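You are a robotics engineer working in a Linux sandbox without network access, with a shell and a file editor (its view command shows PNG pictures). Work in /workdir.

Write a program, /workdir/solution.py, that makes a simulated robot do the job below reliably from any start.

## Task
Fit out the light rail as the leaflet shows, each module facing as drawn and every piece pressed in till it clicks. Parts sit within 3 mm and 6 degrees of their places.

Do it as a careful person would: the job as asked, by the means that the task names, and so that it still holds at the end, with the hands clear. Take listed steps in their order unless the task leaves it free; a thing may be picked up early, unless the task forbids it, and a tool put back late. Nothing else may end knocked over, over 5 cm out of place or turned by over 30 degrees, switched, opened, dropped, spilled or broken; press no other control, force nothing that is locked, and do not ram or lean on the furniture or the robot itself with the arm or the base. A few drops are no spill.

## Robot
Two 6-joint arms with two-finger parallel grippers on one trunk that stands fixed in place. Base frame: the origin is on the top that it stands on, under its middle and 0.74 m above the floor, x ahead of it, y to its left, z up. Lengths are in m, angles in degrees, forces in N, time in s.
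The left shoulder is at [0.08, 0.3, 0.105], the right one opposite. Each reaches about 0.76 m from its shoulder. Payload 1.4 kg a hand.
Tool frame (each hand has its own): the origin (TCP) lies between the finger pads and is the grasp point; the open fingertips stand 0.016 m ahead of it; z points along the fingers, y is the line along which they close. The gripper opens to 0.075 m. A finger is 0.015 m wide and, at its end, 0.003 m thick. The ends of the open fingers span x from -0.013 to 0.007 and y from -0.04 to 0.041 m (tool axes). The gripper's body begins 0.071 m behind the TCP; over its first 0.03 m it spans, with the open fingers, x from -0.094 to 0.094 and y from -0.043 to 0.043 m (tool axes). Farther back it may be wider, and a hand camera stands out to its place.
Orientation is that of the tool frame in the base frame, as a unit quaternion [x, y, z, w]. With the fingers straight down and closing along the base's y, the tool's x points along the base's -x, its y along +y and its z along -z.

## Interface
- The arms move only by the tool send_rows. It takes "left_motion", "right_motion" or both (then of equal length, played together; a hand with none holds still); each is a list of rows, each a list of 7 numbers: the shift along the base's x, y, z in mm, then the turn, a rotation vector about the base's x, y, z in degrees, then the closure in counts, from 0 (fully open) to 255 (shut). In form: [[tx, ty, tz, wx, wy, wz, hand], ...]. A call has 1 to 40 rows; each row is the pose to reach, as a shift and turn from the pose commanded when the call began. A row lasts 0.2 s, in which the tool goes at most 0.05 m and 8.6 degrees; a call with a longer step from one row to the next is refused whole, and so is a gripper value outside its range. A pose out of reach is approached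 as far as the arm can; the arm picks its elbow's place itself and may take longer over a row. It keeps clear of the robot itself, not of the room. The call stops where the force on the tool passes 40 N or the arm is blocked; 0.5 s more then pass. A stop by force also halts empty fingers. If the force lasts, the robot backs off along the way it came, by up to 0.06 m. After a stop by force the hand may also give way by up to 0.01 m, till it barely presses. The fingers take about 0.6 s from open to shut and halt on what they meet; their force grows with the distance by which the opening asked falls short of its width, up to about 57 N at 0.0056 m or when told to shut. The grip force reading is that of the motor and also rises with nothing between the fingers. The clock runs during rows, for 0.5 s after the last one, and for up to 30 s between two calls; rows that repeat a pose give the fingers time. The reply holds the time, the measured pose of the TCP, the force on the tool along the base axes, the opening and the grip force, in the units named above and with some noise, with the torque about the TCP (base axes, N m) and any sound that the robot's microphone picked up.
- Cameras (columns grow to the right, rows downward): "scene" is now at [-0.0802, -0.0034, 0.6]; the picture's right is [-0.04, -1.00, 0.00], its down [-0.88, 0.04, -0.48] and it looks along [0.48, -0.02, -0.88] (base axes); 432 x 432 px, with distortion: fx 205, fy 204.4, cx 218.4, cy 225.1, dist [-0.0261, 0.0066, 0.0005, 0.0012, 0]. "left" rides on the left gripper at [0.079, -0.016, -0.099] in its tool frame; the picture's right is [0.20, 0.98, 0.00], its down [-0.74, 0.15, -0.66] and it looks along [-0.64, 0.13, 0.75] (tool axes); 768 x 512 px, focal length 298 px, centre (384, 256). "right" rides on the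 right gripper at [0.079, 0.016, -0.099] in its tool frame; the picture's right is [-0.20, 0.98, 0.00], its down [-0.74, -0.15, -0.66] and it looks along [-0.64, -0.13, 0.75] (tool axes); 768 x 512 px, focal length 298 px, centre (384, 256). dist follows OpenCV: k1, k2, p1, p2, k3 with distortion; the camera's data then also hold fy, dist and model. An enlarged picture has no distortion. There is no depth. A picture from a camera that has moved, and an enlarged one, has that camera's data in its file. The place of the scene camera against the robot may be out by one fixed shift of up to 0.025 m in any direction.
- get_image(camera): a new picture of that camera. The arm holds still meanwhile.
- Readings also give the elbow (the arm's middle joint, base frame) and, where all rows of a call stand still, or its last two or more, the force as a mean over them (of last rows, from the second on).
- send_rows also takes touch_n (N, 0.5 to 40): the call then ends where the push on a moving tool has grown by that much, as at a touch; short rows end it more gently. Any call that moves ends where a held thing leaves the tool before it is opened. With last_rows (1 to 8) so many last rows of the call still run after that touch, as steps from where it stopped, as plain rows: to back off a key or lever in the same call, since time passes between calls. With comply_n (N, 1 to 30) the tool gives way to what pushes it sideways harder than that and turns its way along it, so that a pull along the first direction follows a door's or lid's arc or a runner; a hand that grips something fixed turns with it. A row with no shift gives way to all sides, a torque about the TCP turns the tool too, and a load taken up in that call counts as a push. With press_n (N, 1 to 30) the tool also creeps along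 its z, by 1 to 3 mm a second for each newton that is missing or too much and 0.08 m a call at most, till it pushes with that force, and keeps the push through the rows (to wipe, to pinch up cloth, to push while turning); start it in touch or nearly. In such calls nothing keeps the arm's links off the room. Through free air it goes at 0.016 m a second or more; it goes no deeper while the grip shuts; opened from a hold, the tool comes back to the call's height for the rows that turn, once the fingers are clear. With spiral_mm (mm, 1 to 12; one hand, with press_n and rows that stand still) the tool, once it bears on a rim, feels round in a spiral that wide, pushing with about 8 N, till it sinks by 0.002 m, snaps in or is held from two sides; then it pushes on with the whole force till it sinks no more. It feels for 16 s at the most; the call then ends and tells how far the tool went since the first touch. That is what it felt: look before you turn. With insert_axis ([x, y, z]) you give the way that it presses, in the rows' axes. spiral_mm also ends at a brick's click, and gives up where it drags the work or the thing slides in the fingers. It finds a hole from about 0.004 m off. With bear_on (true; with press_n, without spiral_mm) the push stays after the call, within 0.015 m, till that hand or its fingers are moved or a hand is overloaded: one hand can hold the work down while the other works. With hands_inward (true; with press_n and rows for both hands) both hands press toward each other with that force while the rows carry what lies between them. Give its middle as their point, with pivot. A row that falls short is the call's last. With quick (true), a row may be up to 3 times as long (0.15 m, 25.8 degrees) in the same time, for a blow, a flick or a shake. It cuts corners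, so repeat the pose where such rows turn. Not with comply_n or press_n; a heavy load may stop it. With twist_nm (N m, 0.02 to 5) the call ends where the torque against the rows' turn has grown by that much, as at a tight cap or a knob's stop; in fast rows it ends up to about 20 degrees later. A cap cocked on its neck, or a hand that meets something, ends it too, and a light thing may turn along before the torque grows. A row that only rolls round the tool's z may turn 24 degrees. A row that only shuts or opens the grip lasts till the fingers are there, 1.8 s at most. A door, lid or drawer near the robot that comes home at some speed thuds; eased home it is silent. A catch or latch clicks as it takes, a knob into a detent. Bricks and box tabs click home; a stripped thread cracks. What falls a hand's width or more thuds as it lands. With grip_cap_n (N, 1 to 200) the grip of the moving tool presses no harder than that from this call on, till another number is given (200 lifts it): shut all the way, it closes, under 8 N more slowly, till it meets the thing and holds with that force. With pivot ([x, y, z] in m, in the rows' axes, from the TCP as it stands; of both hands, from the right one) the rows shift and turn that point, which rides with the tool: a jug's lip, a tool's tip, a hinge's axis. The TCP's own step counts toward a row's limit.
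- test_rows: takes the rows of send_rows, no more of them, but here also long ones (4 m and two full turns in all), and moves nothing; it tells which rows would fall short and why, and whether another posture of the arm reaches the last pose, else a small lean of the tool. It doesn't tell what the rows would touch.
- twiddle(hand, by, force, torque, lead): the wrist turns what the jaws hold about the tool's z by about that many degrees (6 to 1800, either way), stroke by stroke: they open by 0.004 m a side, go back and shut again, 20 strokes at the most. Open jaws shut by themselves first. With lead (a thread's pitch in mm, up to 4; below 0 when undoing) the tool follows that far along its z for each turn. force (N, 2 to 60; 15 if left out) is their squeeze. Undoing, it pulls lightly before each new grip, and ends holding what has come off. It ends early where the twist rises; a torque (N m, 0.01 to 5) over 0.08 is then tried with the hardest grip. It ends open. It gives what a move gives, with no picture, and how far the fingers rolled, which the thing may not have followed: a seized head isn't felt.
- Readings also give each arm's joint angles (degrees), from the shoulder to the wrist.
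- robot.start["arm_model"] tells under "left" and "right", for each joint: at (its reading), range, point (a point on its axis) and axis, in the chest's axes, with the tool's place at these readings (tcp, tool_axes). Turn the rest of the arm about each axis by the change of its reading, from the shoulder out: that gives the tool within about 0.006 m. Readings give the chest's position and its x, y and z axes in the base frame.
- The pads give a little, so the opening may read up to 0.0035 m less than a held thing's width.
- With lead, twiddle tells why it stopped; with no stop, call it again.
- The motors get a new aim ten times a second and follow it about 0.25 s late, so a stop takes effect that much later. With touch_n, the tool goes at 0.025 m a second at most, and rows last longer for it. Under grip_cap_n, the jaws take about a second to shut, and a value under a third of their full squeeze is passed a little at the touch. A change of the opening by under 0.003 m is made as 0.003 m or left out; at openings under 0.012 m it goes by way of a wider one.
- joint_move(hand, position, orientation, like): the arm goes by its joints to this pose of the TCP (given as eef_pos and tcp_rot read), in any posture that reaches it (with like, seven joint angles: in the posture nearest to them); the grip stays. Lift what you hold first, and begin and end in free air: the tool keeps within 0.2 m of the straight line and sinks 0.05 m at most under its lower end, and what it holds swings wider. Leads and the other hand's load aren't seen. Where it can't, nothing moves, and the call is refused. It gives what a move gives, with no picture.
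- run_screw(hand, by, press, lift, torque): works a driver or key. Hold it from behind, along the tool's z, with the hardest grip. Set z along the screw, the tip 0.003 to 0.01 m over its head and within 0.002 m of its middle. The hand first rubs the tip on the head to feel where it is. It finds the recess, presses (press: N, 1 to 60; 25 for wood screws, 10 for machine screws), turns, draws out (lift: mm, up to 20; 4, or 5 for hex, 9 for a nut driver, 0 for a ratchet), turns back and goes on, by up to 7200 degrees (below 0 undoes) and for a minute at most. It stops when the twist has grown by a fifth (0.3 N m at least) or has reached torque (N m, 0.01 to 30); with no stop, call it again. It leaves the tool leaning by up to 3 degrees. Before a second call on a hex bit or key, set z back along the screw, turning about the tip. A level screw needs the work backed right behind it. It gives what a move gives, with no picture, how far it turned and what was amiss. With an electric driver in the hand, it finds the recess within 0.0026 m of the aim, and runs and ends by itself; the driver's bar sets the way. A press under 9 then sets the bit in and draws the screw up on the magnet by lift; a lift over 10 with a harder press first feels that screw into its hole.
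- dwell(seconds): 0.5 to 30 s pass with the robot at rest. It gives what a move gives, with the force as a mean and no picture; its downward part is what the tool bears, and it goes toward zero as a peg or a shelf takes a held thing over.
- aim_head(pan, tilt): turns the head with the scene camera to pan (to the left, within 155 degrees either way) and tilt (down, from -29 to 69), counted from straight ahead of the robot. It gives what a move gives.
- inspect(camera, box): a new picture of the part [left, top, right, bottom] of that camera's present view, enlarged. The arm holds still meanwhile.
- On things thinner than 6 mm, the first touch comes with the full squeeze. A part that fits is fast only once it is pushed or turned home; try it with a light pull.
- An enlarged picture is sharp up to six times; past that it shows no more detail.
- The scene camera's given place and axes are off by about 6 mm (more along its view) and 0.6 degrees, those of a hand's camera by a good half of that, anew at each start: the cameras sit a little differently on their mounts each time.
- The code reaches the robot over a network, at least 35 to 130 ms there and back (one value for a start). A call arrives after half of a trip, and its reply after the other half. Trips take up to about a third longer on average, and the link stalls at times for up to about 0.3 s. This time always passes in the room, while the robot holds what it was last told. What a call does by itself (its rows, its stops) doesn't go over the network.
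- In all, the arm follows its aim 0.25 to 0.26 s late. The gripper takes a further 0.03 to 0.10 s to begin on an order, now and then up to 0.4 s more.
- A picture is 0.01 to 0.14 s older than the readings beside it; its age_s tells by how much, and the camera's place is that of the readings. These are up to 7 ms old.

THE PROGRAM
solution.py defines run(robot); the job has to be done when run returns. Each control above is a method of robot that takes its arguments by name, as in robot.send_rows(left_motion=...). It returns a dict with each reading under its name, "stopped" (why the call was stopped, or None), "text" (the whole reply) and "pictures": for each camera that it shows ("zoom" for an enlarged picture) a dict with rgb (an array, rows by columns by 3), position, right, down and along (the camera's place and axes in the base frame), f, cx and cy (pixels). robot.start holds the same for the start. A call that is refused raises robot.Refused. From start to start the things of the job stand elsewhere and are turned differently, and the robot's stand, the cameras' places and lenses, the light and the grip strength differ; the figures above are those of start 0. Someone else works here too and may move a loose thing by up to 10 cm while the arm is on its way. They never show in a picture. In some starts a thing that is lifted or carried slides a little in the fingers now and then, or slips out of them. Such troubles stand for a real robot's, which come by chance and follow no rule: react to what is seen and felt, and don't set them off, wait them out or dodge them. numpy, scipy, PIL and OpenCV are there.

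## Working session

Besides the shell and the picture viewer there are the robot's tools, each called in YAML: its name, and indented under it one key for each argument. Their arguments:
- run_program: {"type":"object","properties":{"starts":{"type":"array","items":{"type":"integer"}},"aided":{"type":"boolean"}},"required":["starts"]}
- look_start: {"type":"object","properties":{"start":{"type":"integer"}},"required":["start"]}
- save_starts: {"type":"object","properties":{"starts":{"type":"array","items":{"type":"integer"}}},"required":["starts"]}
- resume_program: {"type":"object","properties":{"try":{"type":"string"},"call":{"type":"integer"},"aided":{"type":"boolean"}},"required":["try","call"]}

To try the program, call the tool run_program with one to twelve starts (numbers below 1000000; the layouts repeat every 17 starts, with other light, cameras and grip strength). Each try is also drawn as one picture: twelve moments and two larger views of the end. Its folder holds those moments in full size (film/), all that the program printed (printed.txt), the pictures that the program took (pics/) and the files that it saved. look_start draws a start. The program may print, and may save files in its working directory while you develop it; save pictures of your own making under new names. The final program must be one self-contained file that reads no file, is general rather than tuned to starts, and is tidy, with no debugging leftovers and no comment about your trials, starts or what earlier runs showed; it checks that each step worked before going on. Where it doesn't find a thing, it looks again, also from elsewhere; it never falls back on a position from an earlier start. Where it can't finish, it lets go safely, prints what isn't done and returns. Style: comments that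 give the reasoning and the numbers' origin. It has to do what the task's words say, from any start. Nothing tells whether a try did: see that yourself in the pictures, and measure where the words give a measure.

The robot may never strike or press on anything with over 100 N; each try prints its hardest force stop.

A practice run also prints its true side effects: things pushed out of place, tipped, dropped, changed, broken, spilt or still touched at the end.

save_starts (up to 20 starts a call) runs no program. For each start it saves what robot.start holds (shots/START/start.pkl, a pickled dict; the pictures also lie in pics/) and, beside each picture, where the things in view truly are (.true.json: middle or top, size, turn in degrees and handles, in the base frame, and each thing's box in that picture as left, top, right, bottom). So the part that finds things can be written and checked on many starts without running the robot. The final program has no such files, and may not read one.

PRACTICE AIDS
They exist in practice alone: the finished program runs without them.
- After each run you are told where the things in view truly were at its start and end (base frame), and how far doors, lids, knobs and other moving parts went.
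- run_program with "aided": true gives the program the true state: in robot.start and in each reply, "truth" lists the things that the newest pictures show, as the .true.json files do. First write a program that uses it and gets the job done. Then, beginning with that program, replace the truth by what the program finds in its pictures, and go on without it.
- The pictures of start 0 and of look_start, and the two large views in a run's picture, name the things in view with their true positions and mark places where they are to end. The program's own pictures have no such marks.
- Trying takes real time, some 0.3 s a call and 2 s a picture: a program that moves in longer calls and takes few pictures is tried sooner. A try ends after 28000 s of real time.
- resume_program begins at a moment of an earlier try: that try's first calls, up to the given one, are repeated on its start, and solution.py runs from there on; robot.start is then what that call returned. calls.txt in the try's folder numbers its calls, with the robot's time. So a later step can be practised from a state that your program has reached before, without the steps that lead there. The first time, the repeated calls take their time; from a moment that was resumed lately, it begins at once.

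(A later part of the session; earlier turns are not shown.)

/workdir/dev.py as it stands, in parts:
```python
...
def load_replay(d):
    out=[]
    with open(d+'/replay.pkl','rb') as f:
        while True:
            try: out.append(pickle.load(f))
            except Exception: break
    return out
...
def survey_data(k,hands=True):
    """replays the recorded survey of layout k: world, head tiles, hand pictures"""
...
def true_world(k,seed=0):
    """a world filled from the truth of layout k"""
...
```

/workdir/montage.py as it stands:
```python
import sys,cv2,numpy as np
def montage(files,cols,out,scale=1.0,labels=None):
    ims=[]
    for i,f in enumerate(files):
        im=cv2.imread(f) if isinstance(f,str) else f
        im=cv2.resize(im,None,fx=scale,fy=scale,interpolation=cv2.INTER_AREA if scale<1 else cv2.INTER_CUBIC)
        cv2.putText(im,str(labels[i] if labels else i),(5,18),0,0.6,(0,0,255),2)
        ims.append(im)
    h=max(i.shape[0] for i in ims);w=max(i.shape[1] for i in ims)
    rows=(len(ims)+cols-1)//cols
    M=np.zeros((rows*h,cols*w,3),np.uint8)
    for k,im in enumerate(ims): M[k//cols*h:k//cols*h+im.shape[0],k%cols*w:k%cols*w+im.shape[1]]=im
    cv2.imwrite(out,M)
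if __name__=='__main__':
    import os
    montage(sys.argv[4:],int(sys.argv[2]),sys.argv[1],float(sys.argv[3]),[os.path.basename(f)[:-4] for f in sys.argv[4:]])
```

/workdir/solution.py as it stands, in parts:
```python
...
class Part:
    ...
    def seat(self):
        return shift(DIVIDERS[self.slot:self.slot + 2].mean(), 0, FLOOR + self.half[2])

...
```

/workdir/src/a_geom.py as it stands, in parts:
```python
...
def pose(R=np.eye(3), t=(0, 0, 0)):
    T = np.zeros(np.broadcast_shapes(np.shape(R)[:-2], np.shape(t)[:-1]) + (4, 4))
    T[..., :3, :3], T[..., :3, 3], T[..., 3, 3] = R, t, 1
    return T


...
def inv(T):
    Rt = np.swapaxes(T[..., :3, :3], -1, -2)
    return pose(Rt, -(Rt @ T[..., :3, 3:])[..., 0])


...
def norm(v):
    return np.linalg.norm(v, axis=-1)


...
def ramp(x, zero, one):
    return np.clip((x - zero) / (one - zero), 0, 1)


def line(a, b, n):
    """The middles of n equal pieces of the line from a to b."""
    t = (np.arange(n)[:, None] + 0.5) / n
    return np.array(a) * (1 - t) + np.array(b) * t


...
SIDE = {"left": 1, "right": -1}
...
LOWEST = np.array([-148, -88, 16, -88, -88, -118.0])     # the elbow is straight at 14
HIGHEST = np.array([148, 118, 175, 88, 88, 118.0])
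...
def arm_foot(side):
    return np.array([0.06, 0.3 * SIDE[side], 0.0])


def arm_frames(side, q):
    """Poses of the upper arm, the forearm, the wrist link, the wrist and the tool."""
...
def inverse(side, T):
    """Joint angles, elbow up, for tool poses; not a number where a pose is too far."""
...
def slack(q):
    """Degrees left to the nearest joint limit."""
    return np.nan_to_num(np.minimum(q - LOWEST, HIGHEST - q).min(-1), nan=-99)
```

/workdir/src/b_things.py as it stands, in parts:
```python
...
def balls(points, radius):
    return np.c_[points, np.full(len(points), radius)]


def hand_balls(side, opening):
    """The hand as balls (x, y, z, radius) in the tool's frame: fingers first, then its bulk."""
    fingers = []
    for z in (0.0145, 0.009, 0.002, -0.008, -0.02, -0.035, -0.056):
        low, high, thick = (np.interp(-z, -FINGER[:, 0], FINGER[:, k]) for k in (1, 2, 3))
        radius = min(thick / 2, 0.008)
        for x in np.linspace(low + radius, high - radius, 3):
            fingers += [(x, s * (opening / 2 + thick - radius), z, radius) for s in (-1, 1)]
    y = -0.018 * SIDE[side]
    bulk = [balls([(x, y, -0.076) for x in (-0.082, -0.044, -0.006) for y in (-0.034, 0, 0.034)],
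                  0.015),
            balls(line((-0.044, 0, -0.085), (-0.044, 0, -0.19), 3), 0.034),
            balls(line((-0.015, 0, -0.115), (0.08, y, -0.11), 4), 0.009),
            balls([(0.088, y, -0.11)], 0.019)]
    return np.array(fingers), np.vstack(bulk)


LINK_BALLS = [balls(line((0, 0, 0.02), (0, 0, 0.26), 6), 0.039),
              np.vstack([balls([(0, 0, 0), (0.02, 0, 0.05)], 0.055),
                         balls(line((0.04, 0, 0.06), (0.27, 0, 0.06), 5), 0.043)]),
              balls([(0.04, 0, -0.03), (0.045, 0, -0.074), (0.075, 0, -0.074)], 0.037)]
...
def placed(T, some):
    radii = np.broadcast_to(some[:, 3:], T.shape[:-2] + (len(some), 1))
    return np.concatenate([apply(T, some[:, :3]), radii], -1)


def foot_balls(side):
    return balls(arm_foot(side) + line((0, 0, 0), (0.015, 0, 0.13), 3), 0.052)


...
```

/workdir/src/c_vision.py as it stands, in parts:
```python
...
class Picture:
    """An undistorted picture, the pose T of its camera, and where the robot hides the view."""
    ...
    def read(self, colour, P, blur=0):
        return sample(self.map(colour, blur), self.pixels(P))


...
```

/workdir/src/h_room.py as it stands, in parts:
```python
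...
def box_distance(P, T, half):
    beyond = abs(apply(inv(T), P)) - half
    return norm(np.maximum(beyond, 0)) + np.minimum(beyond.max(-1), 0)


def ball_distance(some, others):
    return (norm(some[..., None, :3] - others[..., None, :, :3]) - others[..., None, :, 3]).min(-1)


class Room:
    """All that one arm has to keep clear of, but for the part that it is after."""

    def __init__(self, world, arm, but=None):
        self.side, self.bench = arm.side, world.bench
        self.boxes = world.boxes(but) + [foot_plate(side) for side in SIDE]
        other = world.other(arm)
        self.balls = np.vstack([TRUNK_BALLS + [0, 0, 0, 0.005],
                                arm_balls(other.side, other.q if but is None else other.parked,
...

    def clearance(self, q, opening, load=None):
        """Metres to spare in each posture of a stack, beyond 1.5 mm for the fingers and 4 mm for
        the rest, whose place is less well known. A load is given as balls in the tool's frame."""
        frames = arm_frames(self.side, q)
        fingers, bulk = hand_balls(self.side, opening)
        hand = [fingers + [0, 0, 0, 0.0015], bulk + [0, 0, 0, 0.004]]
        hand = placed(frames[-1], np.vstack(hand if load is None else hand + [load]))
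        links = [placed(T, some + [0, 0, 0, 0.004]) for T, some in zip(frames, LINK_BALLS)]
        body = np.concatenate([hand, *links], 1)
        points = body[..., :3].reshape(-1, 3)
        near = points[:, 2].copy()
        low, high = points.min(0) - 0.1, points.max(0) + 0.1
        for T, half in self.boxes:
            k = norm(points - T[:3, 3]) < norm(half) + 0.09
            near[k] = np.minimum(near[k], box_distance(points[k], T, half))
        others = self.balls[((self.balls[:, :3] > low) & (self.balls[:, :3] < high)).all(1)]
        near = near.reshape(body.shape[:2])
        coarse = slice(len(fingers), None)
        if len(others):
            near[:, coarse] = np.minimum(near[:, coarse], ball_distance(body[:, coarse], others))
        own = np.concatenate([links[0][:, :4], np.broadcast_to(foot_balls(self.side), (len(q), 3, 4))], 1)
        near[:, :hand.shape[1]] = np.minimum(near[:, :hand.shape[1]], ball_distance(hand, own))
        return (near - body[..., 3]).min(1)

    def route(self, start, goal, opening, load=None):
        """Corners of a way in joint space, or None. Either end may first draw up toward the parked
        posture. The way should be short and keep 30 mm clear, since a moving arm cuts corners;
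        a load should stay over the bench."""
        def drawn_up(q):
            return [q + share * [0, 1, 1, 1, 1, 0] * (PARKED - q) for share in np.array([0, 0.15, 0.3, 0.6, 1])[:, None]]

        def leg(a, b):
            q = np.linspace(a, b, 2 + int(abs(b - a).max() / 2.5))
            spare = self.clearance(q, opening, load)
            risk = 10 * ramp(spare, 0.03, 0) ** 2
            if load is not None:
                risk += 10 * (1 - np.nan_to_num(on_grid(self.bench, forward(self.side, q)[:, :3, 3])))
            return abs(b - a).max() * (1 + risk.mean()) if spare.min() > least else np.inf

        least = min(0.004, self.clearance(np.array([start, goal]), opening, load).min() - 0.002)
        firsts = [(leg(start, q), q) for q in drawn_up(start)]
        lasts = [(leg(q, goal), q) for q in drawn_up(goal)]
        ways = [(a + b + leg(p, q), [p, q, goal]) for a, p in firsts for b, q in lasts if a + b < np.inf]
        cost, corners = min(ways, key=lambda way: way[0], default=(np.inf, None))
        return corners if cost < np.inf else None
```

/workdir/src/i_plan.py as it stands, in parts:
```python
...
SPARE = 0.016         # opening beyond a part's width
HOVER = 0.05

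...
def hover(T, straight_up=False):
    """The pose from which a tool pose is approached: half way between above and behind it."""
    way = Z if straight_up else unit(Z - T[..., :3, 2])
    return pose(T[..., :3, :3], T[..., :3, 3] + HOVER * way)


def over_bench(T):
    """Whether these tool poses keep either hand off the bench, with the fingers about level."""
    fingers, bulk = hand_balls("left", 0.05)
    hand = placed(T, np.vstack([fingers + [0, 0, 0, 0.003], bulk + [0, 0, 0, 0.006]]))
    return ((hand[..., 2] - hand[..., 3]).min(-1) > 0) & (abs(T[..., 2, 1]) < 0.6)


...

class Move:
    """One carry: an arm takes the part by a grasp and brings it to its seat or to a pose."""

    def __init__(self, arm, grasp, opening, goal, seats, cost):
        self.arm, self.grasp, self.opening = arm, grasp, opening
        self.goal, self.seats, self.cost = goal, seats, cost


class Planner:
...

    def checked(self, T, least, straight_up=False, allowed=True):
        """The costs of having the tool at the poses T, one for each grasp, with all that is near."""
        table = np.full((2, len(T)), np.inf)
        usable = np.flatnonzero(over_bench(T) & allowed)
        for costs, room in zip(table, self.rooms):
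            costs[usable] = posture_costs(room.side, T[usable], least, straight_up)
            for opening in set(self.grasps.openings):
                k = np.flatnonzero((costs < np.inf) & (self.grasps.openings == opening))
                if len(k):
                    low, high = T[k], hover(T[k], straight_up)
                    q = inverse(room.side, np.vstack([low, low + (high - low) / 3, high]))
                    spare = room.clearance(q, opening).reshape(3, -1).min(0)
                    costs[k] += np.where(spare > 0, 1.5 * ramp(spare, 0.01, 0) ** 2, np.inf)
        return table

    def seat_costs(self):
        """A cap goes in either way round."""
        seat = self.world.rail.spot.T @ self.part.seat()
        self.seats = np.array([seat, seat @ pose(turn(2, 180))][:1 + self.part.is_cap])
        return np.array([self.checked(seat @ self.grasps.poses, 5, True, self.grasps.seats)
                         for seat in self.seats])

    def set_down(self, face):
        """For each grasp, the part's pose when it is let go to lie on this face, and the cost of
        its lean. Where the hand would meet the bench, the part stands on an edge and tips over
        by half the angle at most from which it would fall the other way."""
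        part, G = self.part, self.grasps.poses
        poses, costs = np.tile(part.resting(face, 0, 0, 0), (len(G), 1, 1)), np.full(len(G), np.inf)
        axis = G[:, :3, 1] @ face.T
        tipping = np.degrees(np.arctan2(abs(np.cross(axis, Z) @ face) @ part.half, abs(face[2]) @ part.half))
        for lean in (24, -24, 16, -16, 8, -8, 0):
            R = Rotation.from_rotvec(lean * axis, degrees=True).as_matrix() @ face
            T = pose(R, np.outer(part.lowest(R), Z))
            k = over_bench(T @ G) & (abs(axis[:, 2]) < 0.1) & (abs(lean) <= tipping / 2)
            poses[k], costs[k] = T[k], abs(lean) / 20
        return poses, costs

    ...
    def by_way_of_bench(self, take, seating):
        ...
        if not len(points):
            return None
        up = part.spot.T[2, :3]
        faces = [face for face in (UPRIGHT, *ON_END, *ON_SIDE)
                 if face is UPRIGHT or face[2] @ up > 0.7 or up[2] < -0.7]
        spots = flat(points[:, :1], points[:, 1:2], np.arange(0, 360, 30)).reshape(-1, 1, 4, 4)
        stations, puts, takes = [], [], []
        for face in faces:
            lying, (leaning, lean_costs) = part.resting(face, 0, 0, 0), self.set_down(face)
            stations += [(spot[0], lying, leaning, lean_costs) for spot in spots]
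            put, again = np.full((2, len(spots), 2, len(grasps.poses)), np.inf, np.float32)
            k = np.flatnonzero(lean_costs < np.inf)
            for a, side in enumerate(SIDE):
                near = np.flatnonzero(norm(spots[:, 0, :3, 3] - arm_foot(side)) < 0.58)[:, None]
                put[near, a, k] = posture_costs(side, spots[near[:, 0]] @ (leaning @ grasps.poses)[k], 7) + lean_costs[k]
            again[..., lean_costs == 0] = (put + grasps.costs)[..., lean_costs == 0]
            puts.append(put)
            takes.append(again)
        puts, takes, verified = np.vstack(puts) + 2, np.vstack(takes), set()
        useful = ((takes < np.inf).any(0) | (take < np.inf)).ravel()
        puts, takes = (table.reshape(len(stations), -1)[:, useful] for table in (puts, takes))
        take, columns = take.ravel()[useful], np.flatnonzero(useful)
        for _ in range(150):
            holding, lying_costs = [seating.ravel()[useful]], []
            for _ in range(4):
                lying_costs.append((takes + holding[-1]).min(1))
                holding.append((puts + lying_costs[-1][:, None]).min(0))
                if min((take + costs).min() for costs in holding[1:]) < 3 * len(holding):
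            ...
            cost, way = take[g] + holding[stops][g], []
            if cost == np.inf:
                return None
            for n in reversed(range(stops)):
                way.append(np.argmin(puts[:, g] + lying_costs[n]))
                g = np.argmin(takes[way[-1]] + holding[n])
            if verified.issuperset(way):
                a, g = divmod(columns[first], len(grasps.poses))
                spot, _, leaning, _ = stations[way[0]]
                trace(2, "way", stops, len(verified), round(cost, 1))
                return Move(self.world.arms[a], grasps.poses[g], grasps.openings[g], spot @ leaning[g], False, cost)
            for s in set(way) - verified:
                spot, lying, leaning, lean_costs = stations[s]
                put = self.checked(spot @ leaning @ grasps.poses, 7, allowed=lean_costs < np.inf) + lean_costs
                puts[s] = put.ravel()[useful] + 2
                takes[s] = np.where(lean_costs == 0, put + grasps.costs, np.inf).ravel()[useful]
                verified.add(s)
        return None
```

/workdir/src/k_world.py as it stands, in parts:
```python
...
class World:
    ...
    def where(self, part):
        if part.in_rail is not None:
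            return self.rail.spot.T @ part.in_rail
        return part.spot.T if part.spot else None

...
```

```bash
cd /workdir && export OMP_NUM_THREADS=1 OPENBLAS_NUM_THREADS=1; python - <<'E'
s=open('/workdir/src/b_things.py').read()
s=s.replace('''LINK_BALLS = [balls(line((0, 0, 0.02), (0, 0, 0.26), 6), 0.039),
''','''LINK_BALLS = [balls(line((0, 0, 0.02), (0, 0, 0.24), 10), 0.029 + 0.011 * np.linspace(-1, 1, 10) ** 2),
''')
s=s.replace('''def hand_balls(side, opening):
    """The hand as balls (x, y, z, radius) in the tool's frame: fingers first, then its bulk."""''','''def hand_balls(side, opening):
    """The hand as balls (x, y, z, radius) in the tool's frame: fingers first, then its bulk."""''')
open('/workdir/src/b_things.py','w').write(s)

s=open('/workdir/src/h_room.py').read()
s=s.replace('''class Room:''','''def padded_hand(side, opening):
    """With a margin: 1.5 mm for the fingers, 4 mm for the bulk, whose place is less well known."""
    fingers, bulk = hand_balls(side, opening)
    return np.vstack([bulk + [0, 0, 0, 0.004], fingers + [0, 0, 0, 0.0015]])


class Room:''')
a=s.index('        """Metres to spare');b=s.index('    def route')
s=s[:a]+'''        """Metres to spare in each posture of a stack. A load is given as balls in the tool's frame."""
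        frames, hand = arm_frames(self.side, q), padded_hand(self.side, opening)
        hand = placed(frames[-1], hand if load is None else np.vstack([hand, load]))
        links = [placed(T, some + [0, 0, 0, 0.002]) for T, some in zip(frames, LINK_BALLS)]
        body = np.concatenate([hand, *links], 1)
        points = body[..., :3].reshape(-1, 3)
        near = points[:, 2].copy()
        for T, half in self.boxes:
            k = norm(points - T[:3, 3]) < norm(half) + 0.09
            near[k] = np.minimum(near[k], box_distance(points[k], T, half))
        others = self.balls[(abs(self.balls[:, :3] - np.clip(self.balls[:, :3], points.min(0), points.max(0)))
                             < 0.12).all(1)]
        near = np.minimum(near.reshape(body.shape[:2]), ball_distance(body, others))
        foot = np.broadcast_to(foot_balls(self.side), (len(q), 3, 4))
        own = ball_distance(hand, np.concatenate([links[0][:, ::2], foot], 1)) - hand[..., 3]
        return np.minimum((near - body[..., 3]).min(1), own.min(1))

'''+s[b:]
s=s.replace('''    return (norm(some[..., None, :3] - others[..., None, :, :3]) - others[..., None, :, 3]).min(-1)''','''    P, Q = some[..., :3], np.swapaxes(others[..., :3], -1, -2)
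    squares = (P ** 2).sum(-1)[..., None] - 2 * P @ Q + (Q ** 2).sum(-2)[..., None, :]
    return (np.sqrt(abs(squares)) - others[..., None, :, 3]).min(-1, initial=1)''')
a=s.index("        firsts = [(leg(start");
s=s[:a]+'''        firsts, lasts = drawn_up(start), drawn_up(goal)
        draw = np.random.default_rng(0)
        for _ in range(6):
            firsts = [(cost, q) for q in firsts if (cost := leg(start, q)) < np.inf][:8]
            lasts = [(cost, q) for q in lasts if (cost := leg(q, goal)) < np.inf][:8]
            ways = [(a + b + leg(p, q), [p, q, goal]) for a, p in firsts for b, q in lasts]
            cost, corners = min(ways, key=lambda way: way[0], default=(np.inf, None))
            if cost < np.inf:
                return corners
            # Round the trunk or the leaflet, other corners are needed.
            firsts, lasts = (np.clip(drawn_up(q)[1] + [25, 15, 15, 20, 15, 25] * draw.normal(size=(30, 6)),
                                     LOWEST + 5, HIGHEST - 5) for q in (start, goal))
        return None
'''
open('/workdir/src/h_room.py','w').write(s)

s=open('/workdir/src/i_plan.py').read()
a=s.index('def over_bench');b=s.index('class Move')
s=s[:a]+'''def tightness(spare):
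    return np.where(spare > 0, 1.5 * ramp(spare, 0.01, 0) ** 2, np.inf)


def bench_costs(T):
    """What speaks against these tool poses anywhere on the bench: tilt, and nearness to its top."""
    hand = placed(T, padded_hand("left", 0.05))
    spare = np.where(abs(T[:, 2, 1]) < 0.6, (hand[..., 2] - hand[..., 3]).min(-1), 0)
    return tightness(spare - 0.002) + np.arccos(np.clip(-T[:, 2, 2], -1, 1)) ** 2


def reach_costs(side, T, least, straight_up=False):
    left = np.minimum(slack(inverse(side, T)), slack(inverse(side, hover(T, straight_up))))
    return np.where(left > least, ramp(left, 22, 0) ** 2, np.inf)


'''+s[b:]
a=s.index('    def checked');b=s.index('    def seat_costs')
s=s[:a]+'''    def checked(self, T, least, allowed=True, seated=False):
        """The costs of having the tool at the poses T, one for each grasp, with all that is near.
        Every joint has to stay so many degrees from its limits."""
        table = np.tile(np.where(allowed, bench_costs(T), np.inf), (2, 1))
        openings = self.grasps.widths + SEAT_SPARE if seated else self.grasps.openings
        for costs, room in zip(table, self.rooms):
            k = costs < np.inf
            costs[k] += reach_costs(room.side, T[k], least, seated)
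            for opening in set(openings):
                k = (costs < np.inf) & (openings == opening)
                if k.any():
                    low, high = T[k], hover(T[k], seated)
                    q = inverse(room.side, np.vstack([low, low + (high - low) / 3, high]))
                    costs[k] += tightness(room.clearance(q, opening, bench=False).reshape(3, -1).min(0))
        return table

'''+s[b:]
s=s.replace("self.grasps.poses, 5, True, self.grasps.seats)","self.grasps.poses, 5, self.grasps.seats, True)")
s=s.replace("HOVER = 0.05","SEAT_SPARE = 0.008    # the same for letting go in the rail, beside which others may lie\nHOVER = 0.05")
s=s.replace('''            k = over_bench(T @ G) & (abs(axis[:, 2]) < 0.1) & (abs(lean) <= tipping / 2)
            poses[k], costs[k] = T[k], abs(lean) / 20
        return poses, costs''','''            cost = bench_costs(T @ G) + (abs(lean) / 16) * (1 + 2 * (abs(axis[:, 2]) > 0.1) * np.inf if 0 else 1)
            k = (cost < costs) & (abs(axis[:, 2]) < 0.1) & (abs(lean) <= tipping / 2)
            poses[k], costs[k], leans[k] = T[k], cost[k], abs(lean) / 16
        return poses, costs, leans'''.replace(" * (1 + 2 * (abs(axis[:, 2]) > 0.1) * np.inf if 0 else 1)",""))
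s=s.replace("        axis = G[:, :3, 1] @ face.T\n","        axis, leans = G[:, :3, 1] @ face.T, np.full(len(G), np.inf)\n")
a=s.index("            lying, (leaning");b=s.index("        useful = ")
s=s[:a]+'''            leaning, costs, leans = self.set_down(face)
            stations += [(spot[0] @ leaning, leans) for spot in spots]
            put = np.full((len(spots), 2, len(costs)), np.inf, np.float32)
            k = np.flatnonzero(costs < np.inf)
            for a, side in enumerate(SIDE):
                near = np.flatnonzero(norm(spots[:, 0, :3, 3] - arm_foot(side)) < 0.58)
                put[near[:, None], a, k] = costs[k] + reach_costs(side, spots[near] @ (leaning @ grasps.poses)[k], 7)
            puts.append(put + 2.3)
            takes.append(put + np.where(leans == 0, grasps.costs + 0.3, np.inf))
        puts, takes, verified = np.vstack(puts), np.vstack(takes), set()
'''.replace("(spot[0] @ leaning, leans)","(spot[0], leaning, leans)")+s[b:]
s=s.replace("spot, _, leaning, _ = stations","spot, leaning, _ = stations")
a=s.index("                spot, lying, leaning, lean_costs");b=s.index("                verified.add")
s=s[:a]+'''                spot, leaning, leans = stations[s]
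                put = self.checked(spot @ leaning @ grasps.poses, 7, leans < np.inf) + leans
                puts[s] = put.ravel()[useful] + 2
                takes[s] = (put + np.where(leans == 0, grasps.costs, np.inf)).ravel()[useful]
'''+s[b:]
open('/workdir/src/i_plan.py','w').write(s)
s=open('/workdir/src/h_room.py').read()
s=s.replace("def clearance(self, q, opening, load=None):","def clearance(self, q, opening, load=None, bench=True):").replace("near = points[:, 2].copy()","near = points[:, 2] + (0 if bench else 1)")
open('/workdir/src/h_room.py','w').write(s)
E
(python tplan.py 0 1 2 3 4 5 6 7 8 > /tmp/p1.txt 2>&1 &) ; python tplan.py 9 10 11 12 13 14 15 16 > /tmp/p2.txt 2>&1; sleep 15; cat /tmp/p1.txt /tmp/p2.txt | sed 's/-0\/-0/0/g'
```

```text
0 fee:l50/42(5.3)l0(0.8) gre:l-15/-15(1.6) red:l0(2.1) whi:l0(0.9) yel:l0(3.0)l5/5(1.0) pur:r0(3.2)l15/15(1.1) fir:l-30/44(4.9)l10/10(0.2) sec:l25/17(9.1)r45/-37(4.9)l20/20(0.4) t8
1 fee:NONE(take inf seat 0.8) gre:NONE(take inf seat 0.9) red:l0(1.1) whi:l-10/-10(1.9) yel:r5/5(3.4)l20/20(1.4) pur:r0(3.7)l25/25(1.6) fir:r40/-42(4.7)r10/10(0.2) sec:NONE(take 0.3 seat inf) t4
2 fee:r0(0.9) gre:r0(0.8) red:l10/10(1.2) whi:r0(1.3) yel:l10/10(3.0)r0(0.8) pur:l-5/-5(2.9)r0(0.8) fir:r-30/44(5.5)r10/10(0.2) sec:r40/-42(4.7)r0(0.1) t7
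3 fee:l10/10(1.1) gre:l15/15(1.3) red:l40/40(5.0)l0(1.0) whi:l10/10(2.9)l0(0.8) yel:l25/25(1.5) pur:l0(0.8) fir:l45/-37(4.8)l15/15(0.4) sec:r45/-37(4.5)l0(0.1) t6
4 fee:l-5/-5(1.3) gre:l0(1.2) red:NONE(take 0.0 seat inf) whi:r-10/-10(3.4)l5/5(0.9) yel:l0(3.0)l0(0.8) pur:l10/10(3.1)r0(0.8) fir:l0(8.0)l45/-37(4.6)l0(0.1) sec:l35/-39(6.1)r5/5(0.4) t7
5 fee:l-5/-5(1.8) gre:l10/10(1.0) red:l0(0.8) whi:l0(0.8) yel:l30/30(1.7) pur:l-5/-5(1.2) fir:r-35/47(5.0)l10/10(0.2) sec:l-35/47(5.4)l0(0.1) t5
6 fee:r5/5(0.9) gre:r0(1.5) red:r0(0.8) whi:r0(2.8)r0(0.8) yel:r15/15(1.2) pur:r5/5(1.0) fir:r45/-37(4.7)r10/10(0.3) sec:r35/-39(4.9)r0(0.1) t5
7 fee:l10/10(2.9)r0(0.8) gre:r-5/-5(0.9) red:r0(0.9) whi:r0(1.1) yel:r-15/-15(2.4) pur:r0(1.2) fir:r-35/47(4.9)r0(0.1) sec:r-30/44(5.0)r0(0.1) t6
8 fee:l0(3.1)l10/10(1.0) gre:l5/5(1.2) red:l10/10(3.4)l-5/-5(1.1) whi:l0(0.9) yel:l40/40(4.2)l-5/-5(0.9) pur:l0(0.8) fir:l20/20(8.6)l35/-39(5.1)l15/15(0.4) sec:l0(8.0)l45/-37(4.5)l0(0.1) t9
9 fee:l0(3.1)l10/10(1.1) gre:l10/10(1.1) red:l30/30(1.7) whi:l10/10(1.6) yel:l45/45(4.4)l-5/-5(0.9) pur:l0(0.8) fir:l10/10(8.8)r45/-37(5.4)l10/10(0.9) sec:l45/-37(4.5)l0(0.1) t7
10 fee:r5/5(2.8)r0(0.8) gre:r10/10(2.9)r0(0.8) red:r0(0.8) whi:r-15/-15(3.8)r0(0.8) yel:r0(1.4) pur:r15/15(1.5) fir:r0/0(7.5)l-35/47(4.9)r5/5(0.1) sec:l-35/47(5.0)r0(0.1) t9
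11 fee:l15/15(1.2) gre:r0(0.9) red:l5/5(1.7) whi:l15/15(1.2) yel:r0(1.2) pur:r15/15(1.3) fir:r0/0(7.7)l-35/47(5.0)r10/10(0.3) sec:l45/-37(4.7)r0(0.1) t7
12 fee:l0(0.9) gre:r0(3.3)l15/15(1.2) red:l0(1.1) whi:l5/5(1.0) yel:l45/45(4.1)l0(0.8) pur:l15/15(1.1) fir:l0(8.2)r35/-39(5.2)l0(0.5) sec:l45/-37(4.6)l0(0.1) t7
13 fee:l30/30(1.6) gre:l0(2.9)l5/5(0.9) red:l25/25(3.5)l0(0.8) whi:l10/10(1.2) yel:l10/10(3.1)l0(0.8) pur:l35/35(4.1)l0(0.8) fir:l0(8.0)r35/-39(5.1)l15/15(0.4) sec:l50/42(10.6)r-30/44(4.9)l0(0.1) t10
14 fee:NONE(take 0.0 seat inf) gre:l0(0.8) red:l0(0.9) whi:l0(0.8) yel:l0(1.0) pur:l0(0.9) fir:l-25/49(5.5)l0(0.1) sec:l-25/49(5.3)l0(0.1) t5
15 fee:r0(3.2)l15/15(1.2) gre:r-5/-5(3.6)l15/15(1.2) red:l-5/-5(1.1) whi:l20/20(1.6) yel:l30/30(3.6)l0(0.8) pur:l0(0.8) fir:l45/-37(4.7)l10/10(0.2) sec:l-35/47(5.2)l0(0.1) t6
16 fee:r0(3.1)l5/5(0.9) gre:l0(0.8) red:l-5/-5(1.0) whi:l10/10(1.0) yel:l0(0.8) pur:l15/15(3.2)l0(0.8) fir:l40/-42(4.7)l10/10(0.2) sec:l45/-37(4.7)l0(0.1) t5
```

```bash
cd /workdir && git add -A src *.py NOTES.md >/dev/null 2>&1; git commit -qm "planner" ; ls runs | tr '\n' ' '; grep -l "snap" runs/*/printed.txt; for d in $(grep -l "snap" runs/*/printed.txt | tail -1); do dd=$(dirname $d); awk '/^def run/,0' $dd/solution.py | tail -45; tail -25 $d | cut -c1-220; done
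```

```text
002_start1 003_start6 004_start6 005_start12 006_start12 007_start12 008_start12 009_start12 010_start12 011_start12 012_start12 013_start12 014_start12 015_start12 016_start12 017_start17 017_start18 017_start19 017_start20 017_start21 017_start22 017_start23 017_start24 017_start25 018_start26 018_start27 018_start28 018_start29 018_start30 018_start31 018_start32 018_start33 019_start17 019_start18 019_start19 019_start20 019_start21 019_start22 019_start23 019_start24 019_start25 020_start26 020_start27 020_start28 020_start29 020_start30 020_start31 020_start32 020_start33 runs/013_start12/printed.txt
def run(robot):
    robot=Recorder(robot)
    link=Link(robot);est=Estimate();arm=Arm(link,est,'left');arm.asked=0
    est.x[arm.joint_errors]=[-0.06,-0.22,0.3,-1.46,-0.8,-5.1];est.x[arm.mount_errors]=np.r_[.0005,.0032,.0008,np.radians([0,-.18,-.14])]
    est.cover*=.05
    parts=[Part(*b) for b in BUILD];rail=Rail(parts);red=parts[2]
    G=pose(DOWN,(0,0,.013-.012+TIP))
    hold=Hold(arm,inv(G))
    rail.spot=Spot(est,flat(.3115,.1905,-135.6),3,1)
    seat=lambda: rail.spot.T@red.seat()
    def see(tag=''):
        p=arm.look();hold.may_have_slid(1,1.5);est.loosen(arm.joint_errors,.1);a=sight(est,p,red,hold,[])
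        b=sight(est,p,rail,rail.spot,red.boxes(hold.T),red.seat())
        off=gap(seat(),hold.T)
        print(tag,a,b,'off',fmt(off),'held',fmt(gap(inv(G),hold.in_tool())));return off
    def dithered(T,amps=(1.5,-1.35,1.2,-1.1,1.0,-.95,.9)):
        q=inverse('left',T)
        path=list(arm.line_to(T))+[q+a*PLAY for a in amps for _ in range(2)]+[q,q]
        return arm.send(path)
    def at(x=0,y=0,z=0,rx=0,ry=0): return seat()@shift(x/1e3,y/1e3,z/1e3)@pose(turn(0,rx)@turn(1,ry))@inv(hold.in_tool())
    see('start');see('start')
    # dither while descending
    for z in (7,3):
        q0=arm.q;q1=inverse('left',at(z=z));sg=np.where(q1>q0,1,-1);n=8
        path=[q0+(q1-q0)*(k+1)/n+sg*PLAY*(-1)**(k+1)*1.05 for k in range(n) for _ in range(2)]+[q1]*2
        r=arm.send(path);print(*short(r));see('z%d'%z)
    for k in range(5):
        r=arm.send(arm.line_to(shift(z=-.007)@arm.tool,3));print(*short(r))
        see()
start True True off [-0.42 -0.00 11.15 | 0.44 -0.15 0.36] held [1.87 -0.12 -0.18 | -0.20 0.87 -0.06]
start True True off [-0.40 -0.07 11.05 | 0.34 -0.12 0.29] held [1.86 -0.13 -0.19 | -0.35 0.91 -0.13]
[] F [-1.1, 1.2, 0.6] w 0.0392
z7 True True off [-2.06 -0.20 9.07 | -0.20 0.09 -0.34] held [1.69 -0.16 0.09 | -0.84 1.00 -0.18]
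[] F [1.5, 1.1, 2.9] w 0.0392
z3 True True off [-1.55 -0.27 7.08 | -0.06 0.36 0.50] held [1.80 -0.16 -0.13 | -0.92 1.03 -0.21]
[] F [-0.1, 0.0, 6.6] w 0.0392
 True True off [-1.35 -0.27 6.27 | -0.05 0.27 0.43] held [1.84 -0.16 -0.14 | -0.96 0.93 -0.23]
[] F [-1.1, -1.3, 11.1] w 0.0392
 True True off [-0.53 -0.25 3.71 | 0.11 0.63 0.35] held [1.99 -0.16 -0.31 | -0.98 0.80 -0.22]
[] F [-2.2, -2.2, 16.2] w 0.0392
 True True off [-0.48 -0.26 3.50 | 0.26 0.95 0.36] held [1.94 -0.16 -0.25 | -0.98 0.79 -0.21]
[] F [-3.7, -1.8, 20.3] w 0.0392
 True True off [-0.23 -0.24 3.21 | 0.46 1.69 0.43] held [1.91 -0.17 -0.21 | -0.98 0.85 -0.21]
['heard: snap'] F [-4.7, -1.4, 24.0] w 0.0392
 True True off [-0.33 -0.22 -0.02 | 0.38 0.91 0.45] held [2.08 -0.17 -0.21 | -1.02 -0.01 -0.16]bash: git: command not found
```

```bash
cd /workdir && mkdir -p bak && cp -r src bak/src_$(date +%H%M)
awk '/^def run/,0' runs/016_start12/solution.py | head -50; tail -12 runs/016_start12/printed.txt | cut -c1-200; grep -n "def short" -A3 runs/016_start12/solution.py; ls runs/00[5-9]*/pics | head -60 | tr '\n' ' '
```

```text
def run(robot):
    robot=Recorder(robot)
    link=Link(robot);est=Estimate();arm=Arm(link,est,'left');arm.asked=0
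    est.x[arm.joint_errors]=[-0.06,-0.22,0.3,-1.46,-0.8,-5.1];est.x[arm.mount_errors]=np.r_[.0005,.0032,.0008,np.radians([0,-.18,-.14])]
    est.cover*=.05
    parts=[Part(*b) for b in BUILD];rail=Rail(parts);red=parts[2]
    G=pose(DOWN,(0,0,.013-.012+TIP))
    hold=Hold(arm,inv(G))
    rail.spot=Spot(est,flat(.3115,.1905,-135.6),3,1)
    seat=lambda: rail.spot.T@red.seat()
    def see(tag=''):
        p=arm.look();hold.may_have_slid(1,1.5);est.loosen(arm.joint_errors,.1);a=sight(est,p,red,hold,[])
        b=sight(est,p,rail,rail.spot,red.boxes(hold.T),red.seat())
        off=gap(seat(),hold.T)
        tag==' ' or print(tag,a&b,'off',fmt(off),'held',fmt(gap(inv(G),hold.in_tool())));return off
    def dithered(T,amps=(1.5,-1.35,1.2,-1.1,1.0,-.95,.9)):
        q=inverse('left',T)
        path=list(arm.line_to(T))+[q+a*PLAY for a in amps for _ in range(2)]+[q,q]
        return arm.send(path)
    def at(x=0,y=0,z=0,rx=0,ry=0): return seat()@shift(x/1e3,y/1e3,z/1e3)@pose(turn(0,rx)@turn(1,ry))@inv(hold.in_tool())
    see('start');see('start')
    arm.send(arm.line_to(shift(z=.03)@arm.tool));T0=arm.tool
    rng=np.random.default_rng(0)
    for name,back,ramp_ in (('a',.3,[0,1,1]),('b',.3,[-.5,0,.5,1,1]),('c',.6,[0,.5,1,1,1,1])):
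        E=[];Q=[];D=[];C=[]
        for k in range(8):
            T=shift(*rng.uniform(-.003,.003,3))@T0;q=inverse('left',T)
            dq=inverse('left',shift(z=-.004)@T)-q;s=np.where(dq>-1e-3,1,-1)
            arm.send([q-s*(PLAY+back)]*2+[q+s*PLAY*a for a in ramp_])
            E.append((arm.tool-T)[:3,3]*1000);Q.append(s*(arm.q-q));T1=arm.tool
            arm.send([q+s*PLAY+dq*a for a in (.33,.66,1,1)])
            D.append((arm.tool-T1)[:3,3]*1000)
        print(name,np.mean(E,0),np.std(E,0),np.mean(Q,0),np.std(Q,0),'descent',np.mean(D,0),np.std(D,0))
    print(s)
    T1=arm.tool
    for k in range(3):
        link.call('dwell',seconds=1.5);print((arm.tool-T1)[:3,3]*1000)
start True off [-3.43 -0.09 11.89 | 0.40 -0.68 0.29] held [1.82 -0.12 0.04 | -0.20 0.86 -0.06]
start True off [-0.88 -0.07 10.98 | 0.26 -0.52 0.17] held [1.81 -0.13 -0.05 | -0.36 0.89 -0.13]
a [ 0.1   0.17 -1.1 ] [0.28 0.59 0.67] [ 0.08  0.08  0.17  0.22 -0.07 -0.06] [0.09 0.1  0.2  0.17 0.09 0.06] descent [-0.32  0.37 -3.92] [0.59 0.52 0.62]
b [-0.22  0.43 -1.98] [0.45 0.41 0.5 ] [ 0.15  0.18  0.24  0.25 -0.14 -0.04] [0.06 0.17 0.16 0.07 0.07 0.06] descent [ 0.38 -0.03 -2.92] [0.44 0.43 0.57]
c [ 0.35 -0.02 -1.36] [0.46 0.37 0.55] [ 0.07  0.26  0.03  0.16 -0.07 -0.04] [0.08 0.16 0.18 0.11 0.1  0.12] descent [-0.06  0.28 -3.95] [0.44 0.25 0.43]
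[ 1  1  1 -1  1  1]
[-0.1   0.11 -0.12]
[-0.1   0.21 -0.22]
[-0.2   0.31 -0.32]
852:def short(r,side='left'):
853-    t=r['text'].split('\n')
854-    return [l for l in t if not l.startswith(('left','right','chest','head','clock'))], 'F',r[side+'_ft_force'],'w',r[side+'_gripper_width']
855-def run(robot):
runs/005_start12/pics: 000_left.json 000_left.png 000_right.json 000_right.png 000_scene.json 000_scene.png 003_scene.json 003_scene.png 008_scene.json 008_scene.png 009_zoom.json 009_zoom.png 010_left.json 010_left.png 014_scene.json 014_scene.png 015_zoom.json 015_zoom.png 016_left.json 016_left.png 021_scene.json 021_scene.png 022_zoom.json 022_zoom.png 023_left.json 023_left.png 028_scene.json 028_scene.png 029_zoom.json 029_zoom.png 030_left.json 030_left.png 034_scene.json 034_scene.png 035_zoom.json 035_zoom.png 036_left.json 036_left.png 040_scene.json 040_scene.png 041_zoom.json 041_zoom.png 042_left.json 042_left.png  runs/006_start12/pics: 000_left.json 000_left.png 000_right.json 000_right.png 000_scene.json 000_scene.png  runs/007_start12/pics: 000_left.json 000_left.png 000_right.json 000_right.png 000_scene.json 
```

```bash
cd /workdir && cat runs/019_start17/pics/0{08,11,13}_zoom.json 2>/dev/null | tr -d ' \n' | cut -c1-900; echo; ls runs/019_start17/pics | head -20 | tr '\n' ' '; echo; python - <<'E'
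exec(open('/workdir/dev.py').read())
L=load_replay('runs/019_start17')
for n,a,r in L[:16]:
    if n=='inspect': p=r['pictures']['zoom'];print(a,{k:np.round(v,4).tolist() for k,v in p.items() if k!='rgb' and not isinstance(v,str)})
for i,(n,a,r) in enumerate(L):
    if n=='get_image':
        p=r['pictures'][a['camera']];s=a['camera'];q=L[i-1][2];T=pose(Rotation.from_quat(q[s+'_tcp_rot']).as_matrix(),q[s+'_eef_pos']);C=Picture({**p,'rgb':np.zeros((2,2,3))}).T
        M=inv(T)@C
        if i<28: print(list(r.keys()),M[:3,3]*1000,Rotation.from_matrix(M[:3,:3]).as_rotvec(degrees=True),p.get('age_s'))
print(L[1][2]['text'])
E
grep -l "inspect.*left" runs/*/calls.txt
```

```text
000_left.json 000_left.png 000_right.json 000_right.png 000_scene.json 000_scene.png 005_zoom.json 005_zoom.png 007_zoom.json 007_zoom.png 009_zoom.json 009_zoom.png 012_zoom.json 012_zoom.png 014_zoom.json 014_zoom.png 017_left.json 017_left.png 019_left.json 019_left.png 
{'camera': 'scene', 'box': [123, 130, 312, 319]} {'position': [-0.1361, -0.0897, 0.6127], 'right': [-0.9663, -0.2576, 0.0], 'down': [-0.2055, 0.7709, -0.6029], 'along': [0.1553, -0.5825, -0.7978], 'f': 416.9, 'cx': 218.5, 'cy': 217.6, 'age_s': 0.037}
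{'camera': 'scene', 'box': [123, 130, 312, 319]} {'position': [-0.0759, -0.0394, 0.6127], 'right': [-0.4242, -0.9056, 0.0], 'down': [-0.7225, 0.3384, -0.6029], 'along': [0.546, -0.2558, -0.7978], 'f': 416.9, 'cx': 218.5, 'cy': 217.6, 'age_s': 0.048}
{'camera': 'scene', 'box': [123, 194, 312, 383]} {'position': [-0.0929, -0.0001, 0.5904], 'right': [-0.0008, -1.0, 0.0], 'down': [-0.9321, 0.0008, -0.3621], 'along': [0.3621, -0.0003, -0.9321], 'f': 414.8, 'cx': 218.8, 'cy': 70.4, 'age_s': 0.036}
{'camera': 'scene', 'box': [123, 130, 312, 319]} {'position': [-0.0759, 0.0392, 0.6126], 'right': [0.4231, -0.9061, 0.0], 'down': [-0.7231, -0.3376, -0.6026], 'along': [0.546, 0.255, -0.798], 'f': 416.9, 'cx': 218.5, 'cy': 217.6, 'age_s': 0.025}
{'camera': 'scene', 'box': [123, 130, 312, 319]} {'position': [-0.1358, 0.0896, 0.6126], 'right': [0.9656, -0.2601, 0.0], 'down': [-0.2076, -0.7705, -0.6027], 'along': [0.1568, 0.582, -0.798], 'f': 416.9, 'cx': 218.5, 'cy': 217.6, 'age_s': 0.036}
['stopped', 'text', 'taken', 'truth', 'pictures'] [ 77.94 -17.29 -99.36] [-34.46 -27.97  74.69] 0.038
['stopped', 'text', 'taken', 'truth', 'pictures'] [ 78.5  -15.95 -99.44] [-34.43 -27.99  74.76] 0.032
['stopped', 'text', 'taken', 'truth', 'pictures'] [ 78.29 -15.82 -99.76] [-34.46 -27.84  74.7 ] 0.035
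['stopped', 'text', 'taken', 'truth', 'pictures'] [  79.11  -15.44 -100.18] [-34.25 -27.75  74.74] 0.039
['stopped', 'text', 'taken', 'truth', 'pictures'] [ 80.08 -16.53 -99.93] [-34.24 -28.    74.7 ] 0.031
['stopped', 'text', 'taken', 'truth', 'pictures'] [  79.56  -15.8  -100.02] [-34.26 -27.87  74.65] 0.021
['stopped', 'text', 'taken', 'truth', 'pictures'] [ 79.08 -15.51 -99.65] [-34.42 -27.86  74.71] 0.025
clock: 3.9
left_eef_pos: [0.232, 0.504, 0.3178]
left_tcp_rot: [-0.404, 0.864, 0.129, 0.273]
left_ft_force: [0.9, 0.9, 1.8]
left_wrist_torque: [-0.03, 0.03, -0.02]
left_gripper_width: 0.075
left_grasp_force: 0.1
left_joint angles: [-49.7, -8.3, 0.0, 68.6, 84.7, 90.4, 0.3]
left_elbow: [0.0481, 0.286, 0.3661]
right_eef_pos: [0.3979, -0.2947, 0.1334]
right_tcp_rot: [0.0, 1.0, 0.004, 0.009]
right_ft_force: [0.1, 0.4, 0.2]
right_wrist_torque: [-0.02, -0.03, -0.01]
right_gripper_width: 0.075
right_grasp_force: 0.1
right_joint angles: [0.6, 23.9, 0.0, 73.5, 81.6, 89.5, 0.6]
right_elbow: [0.187, -0.299, 0.3461]
left joints allow a turn about the tool's z of: [120.0, -120.0]
chest position: [0.0001, -0.0002, 0.1049]
chest axes: [[1.0, 0.0, 0.0], [0.0, 1.0, 0.0], [0.0, 0.0, 1.0]]
head pan, tilt: [-2.3, 50.2]
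```

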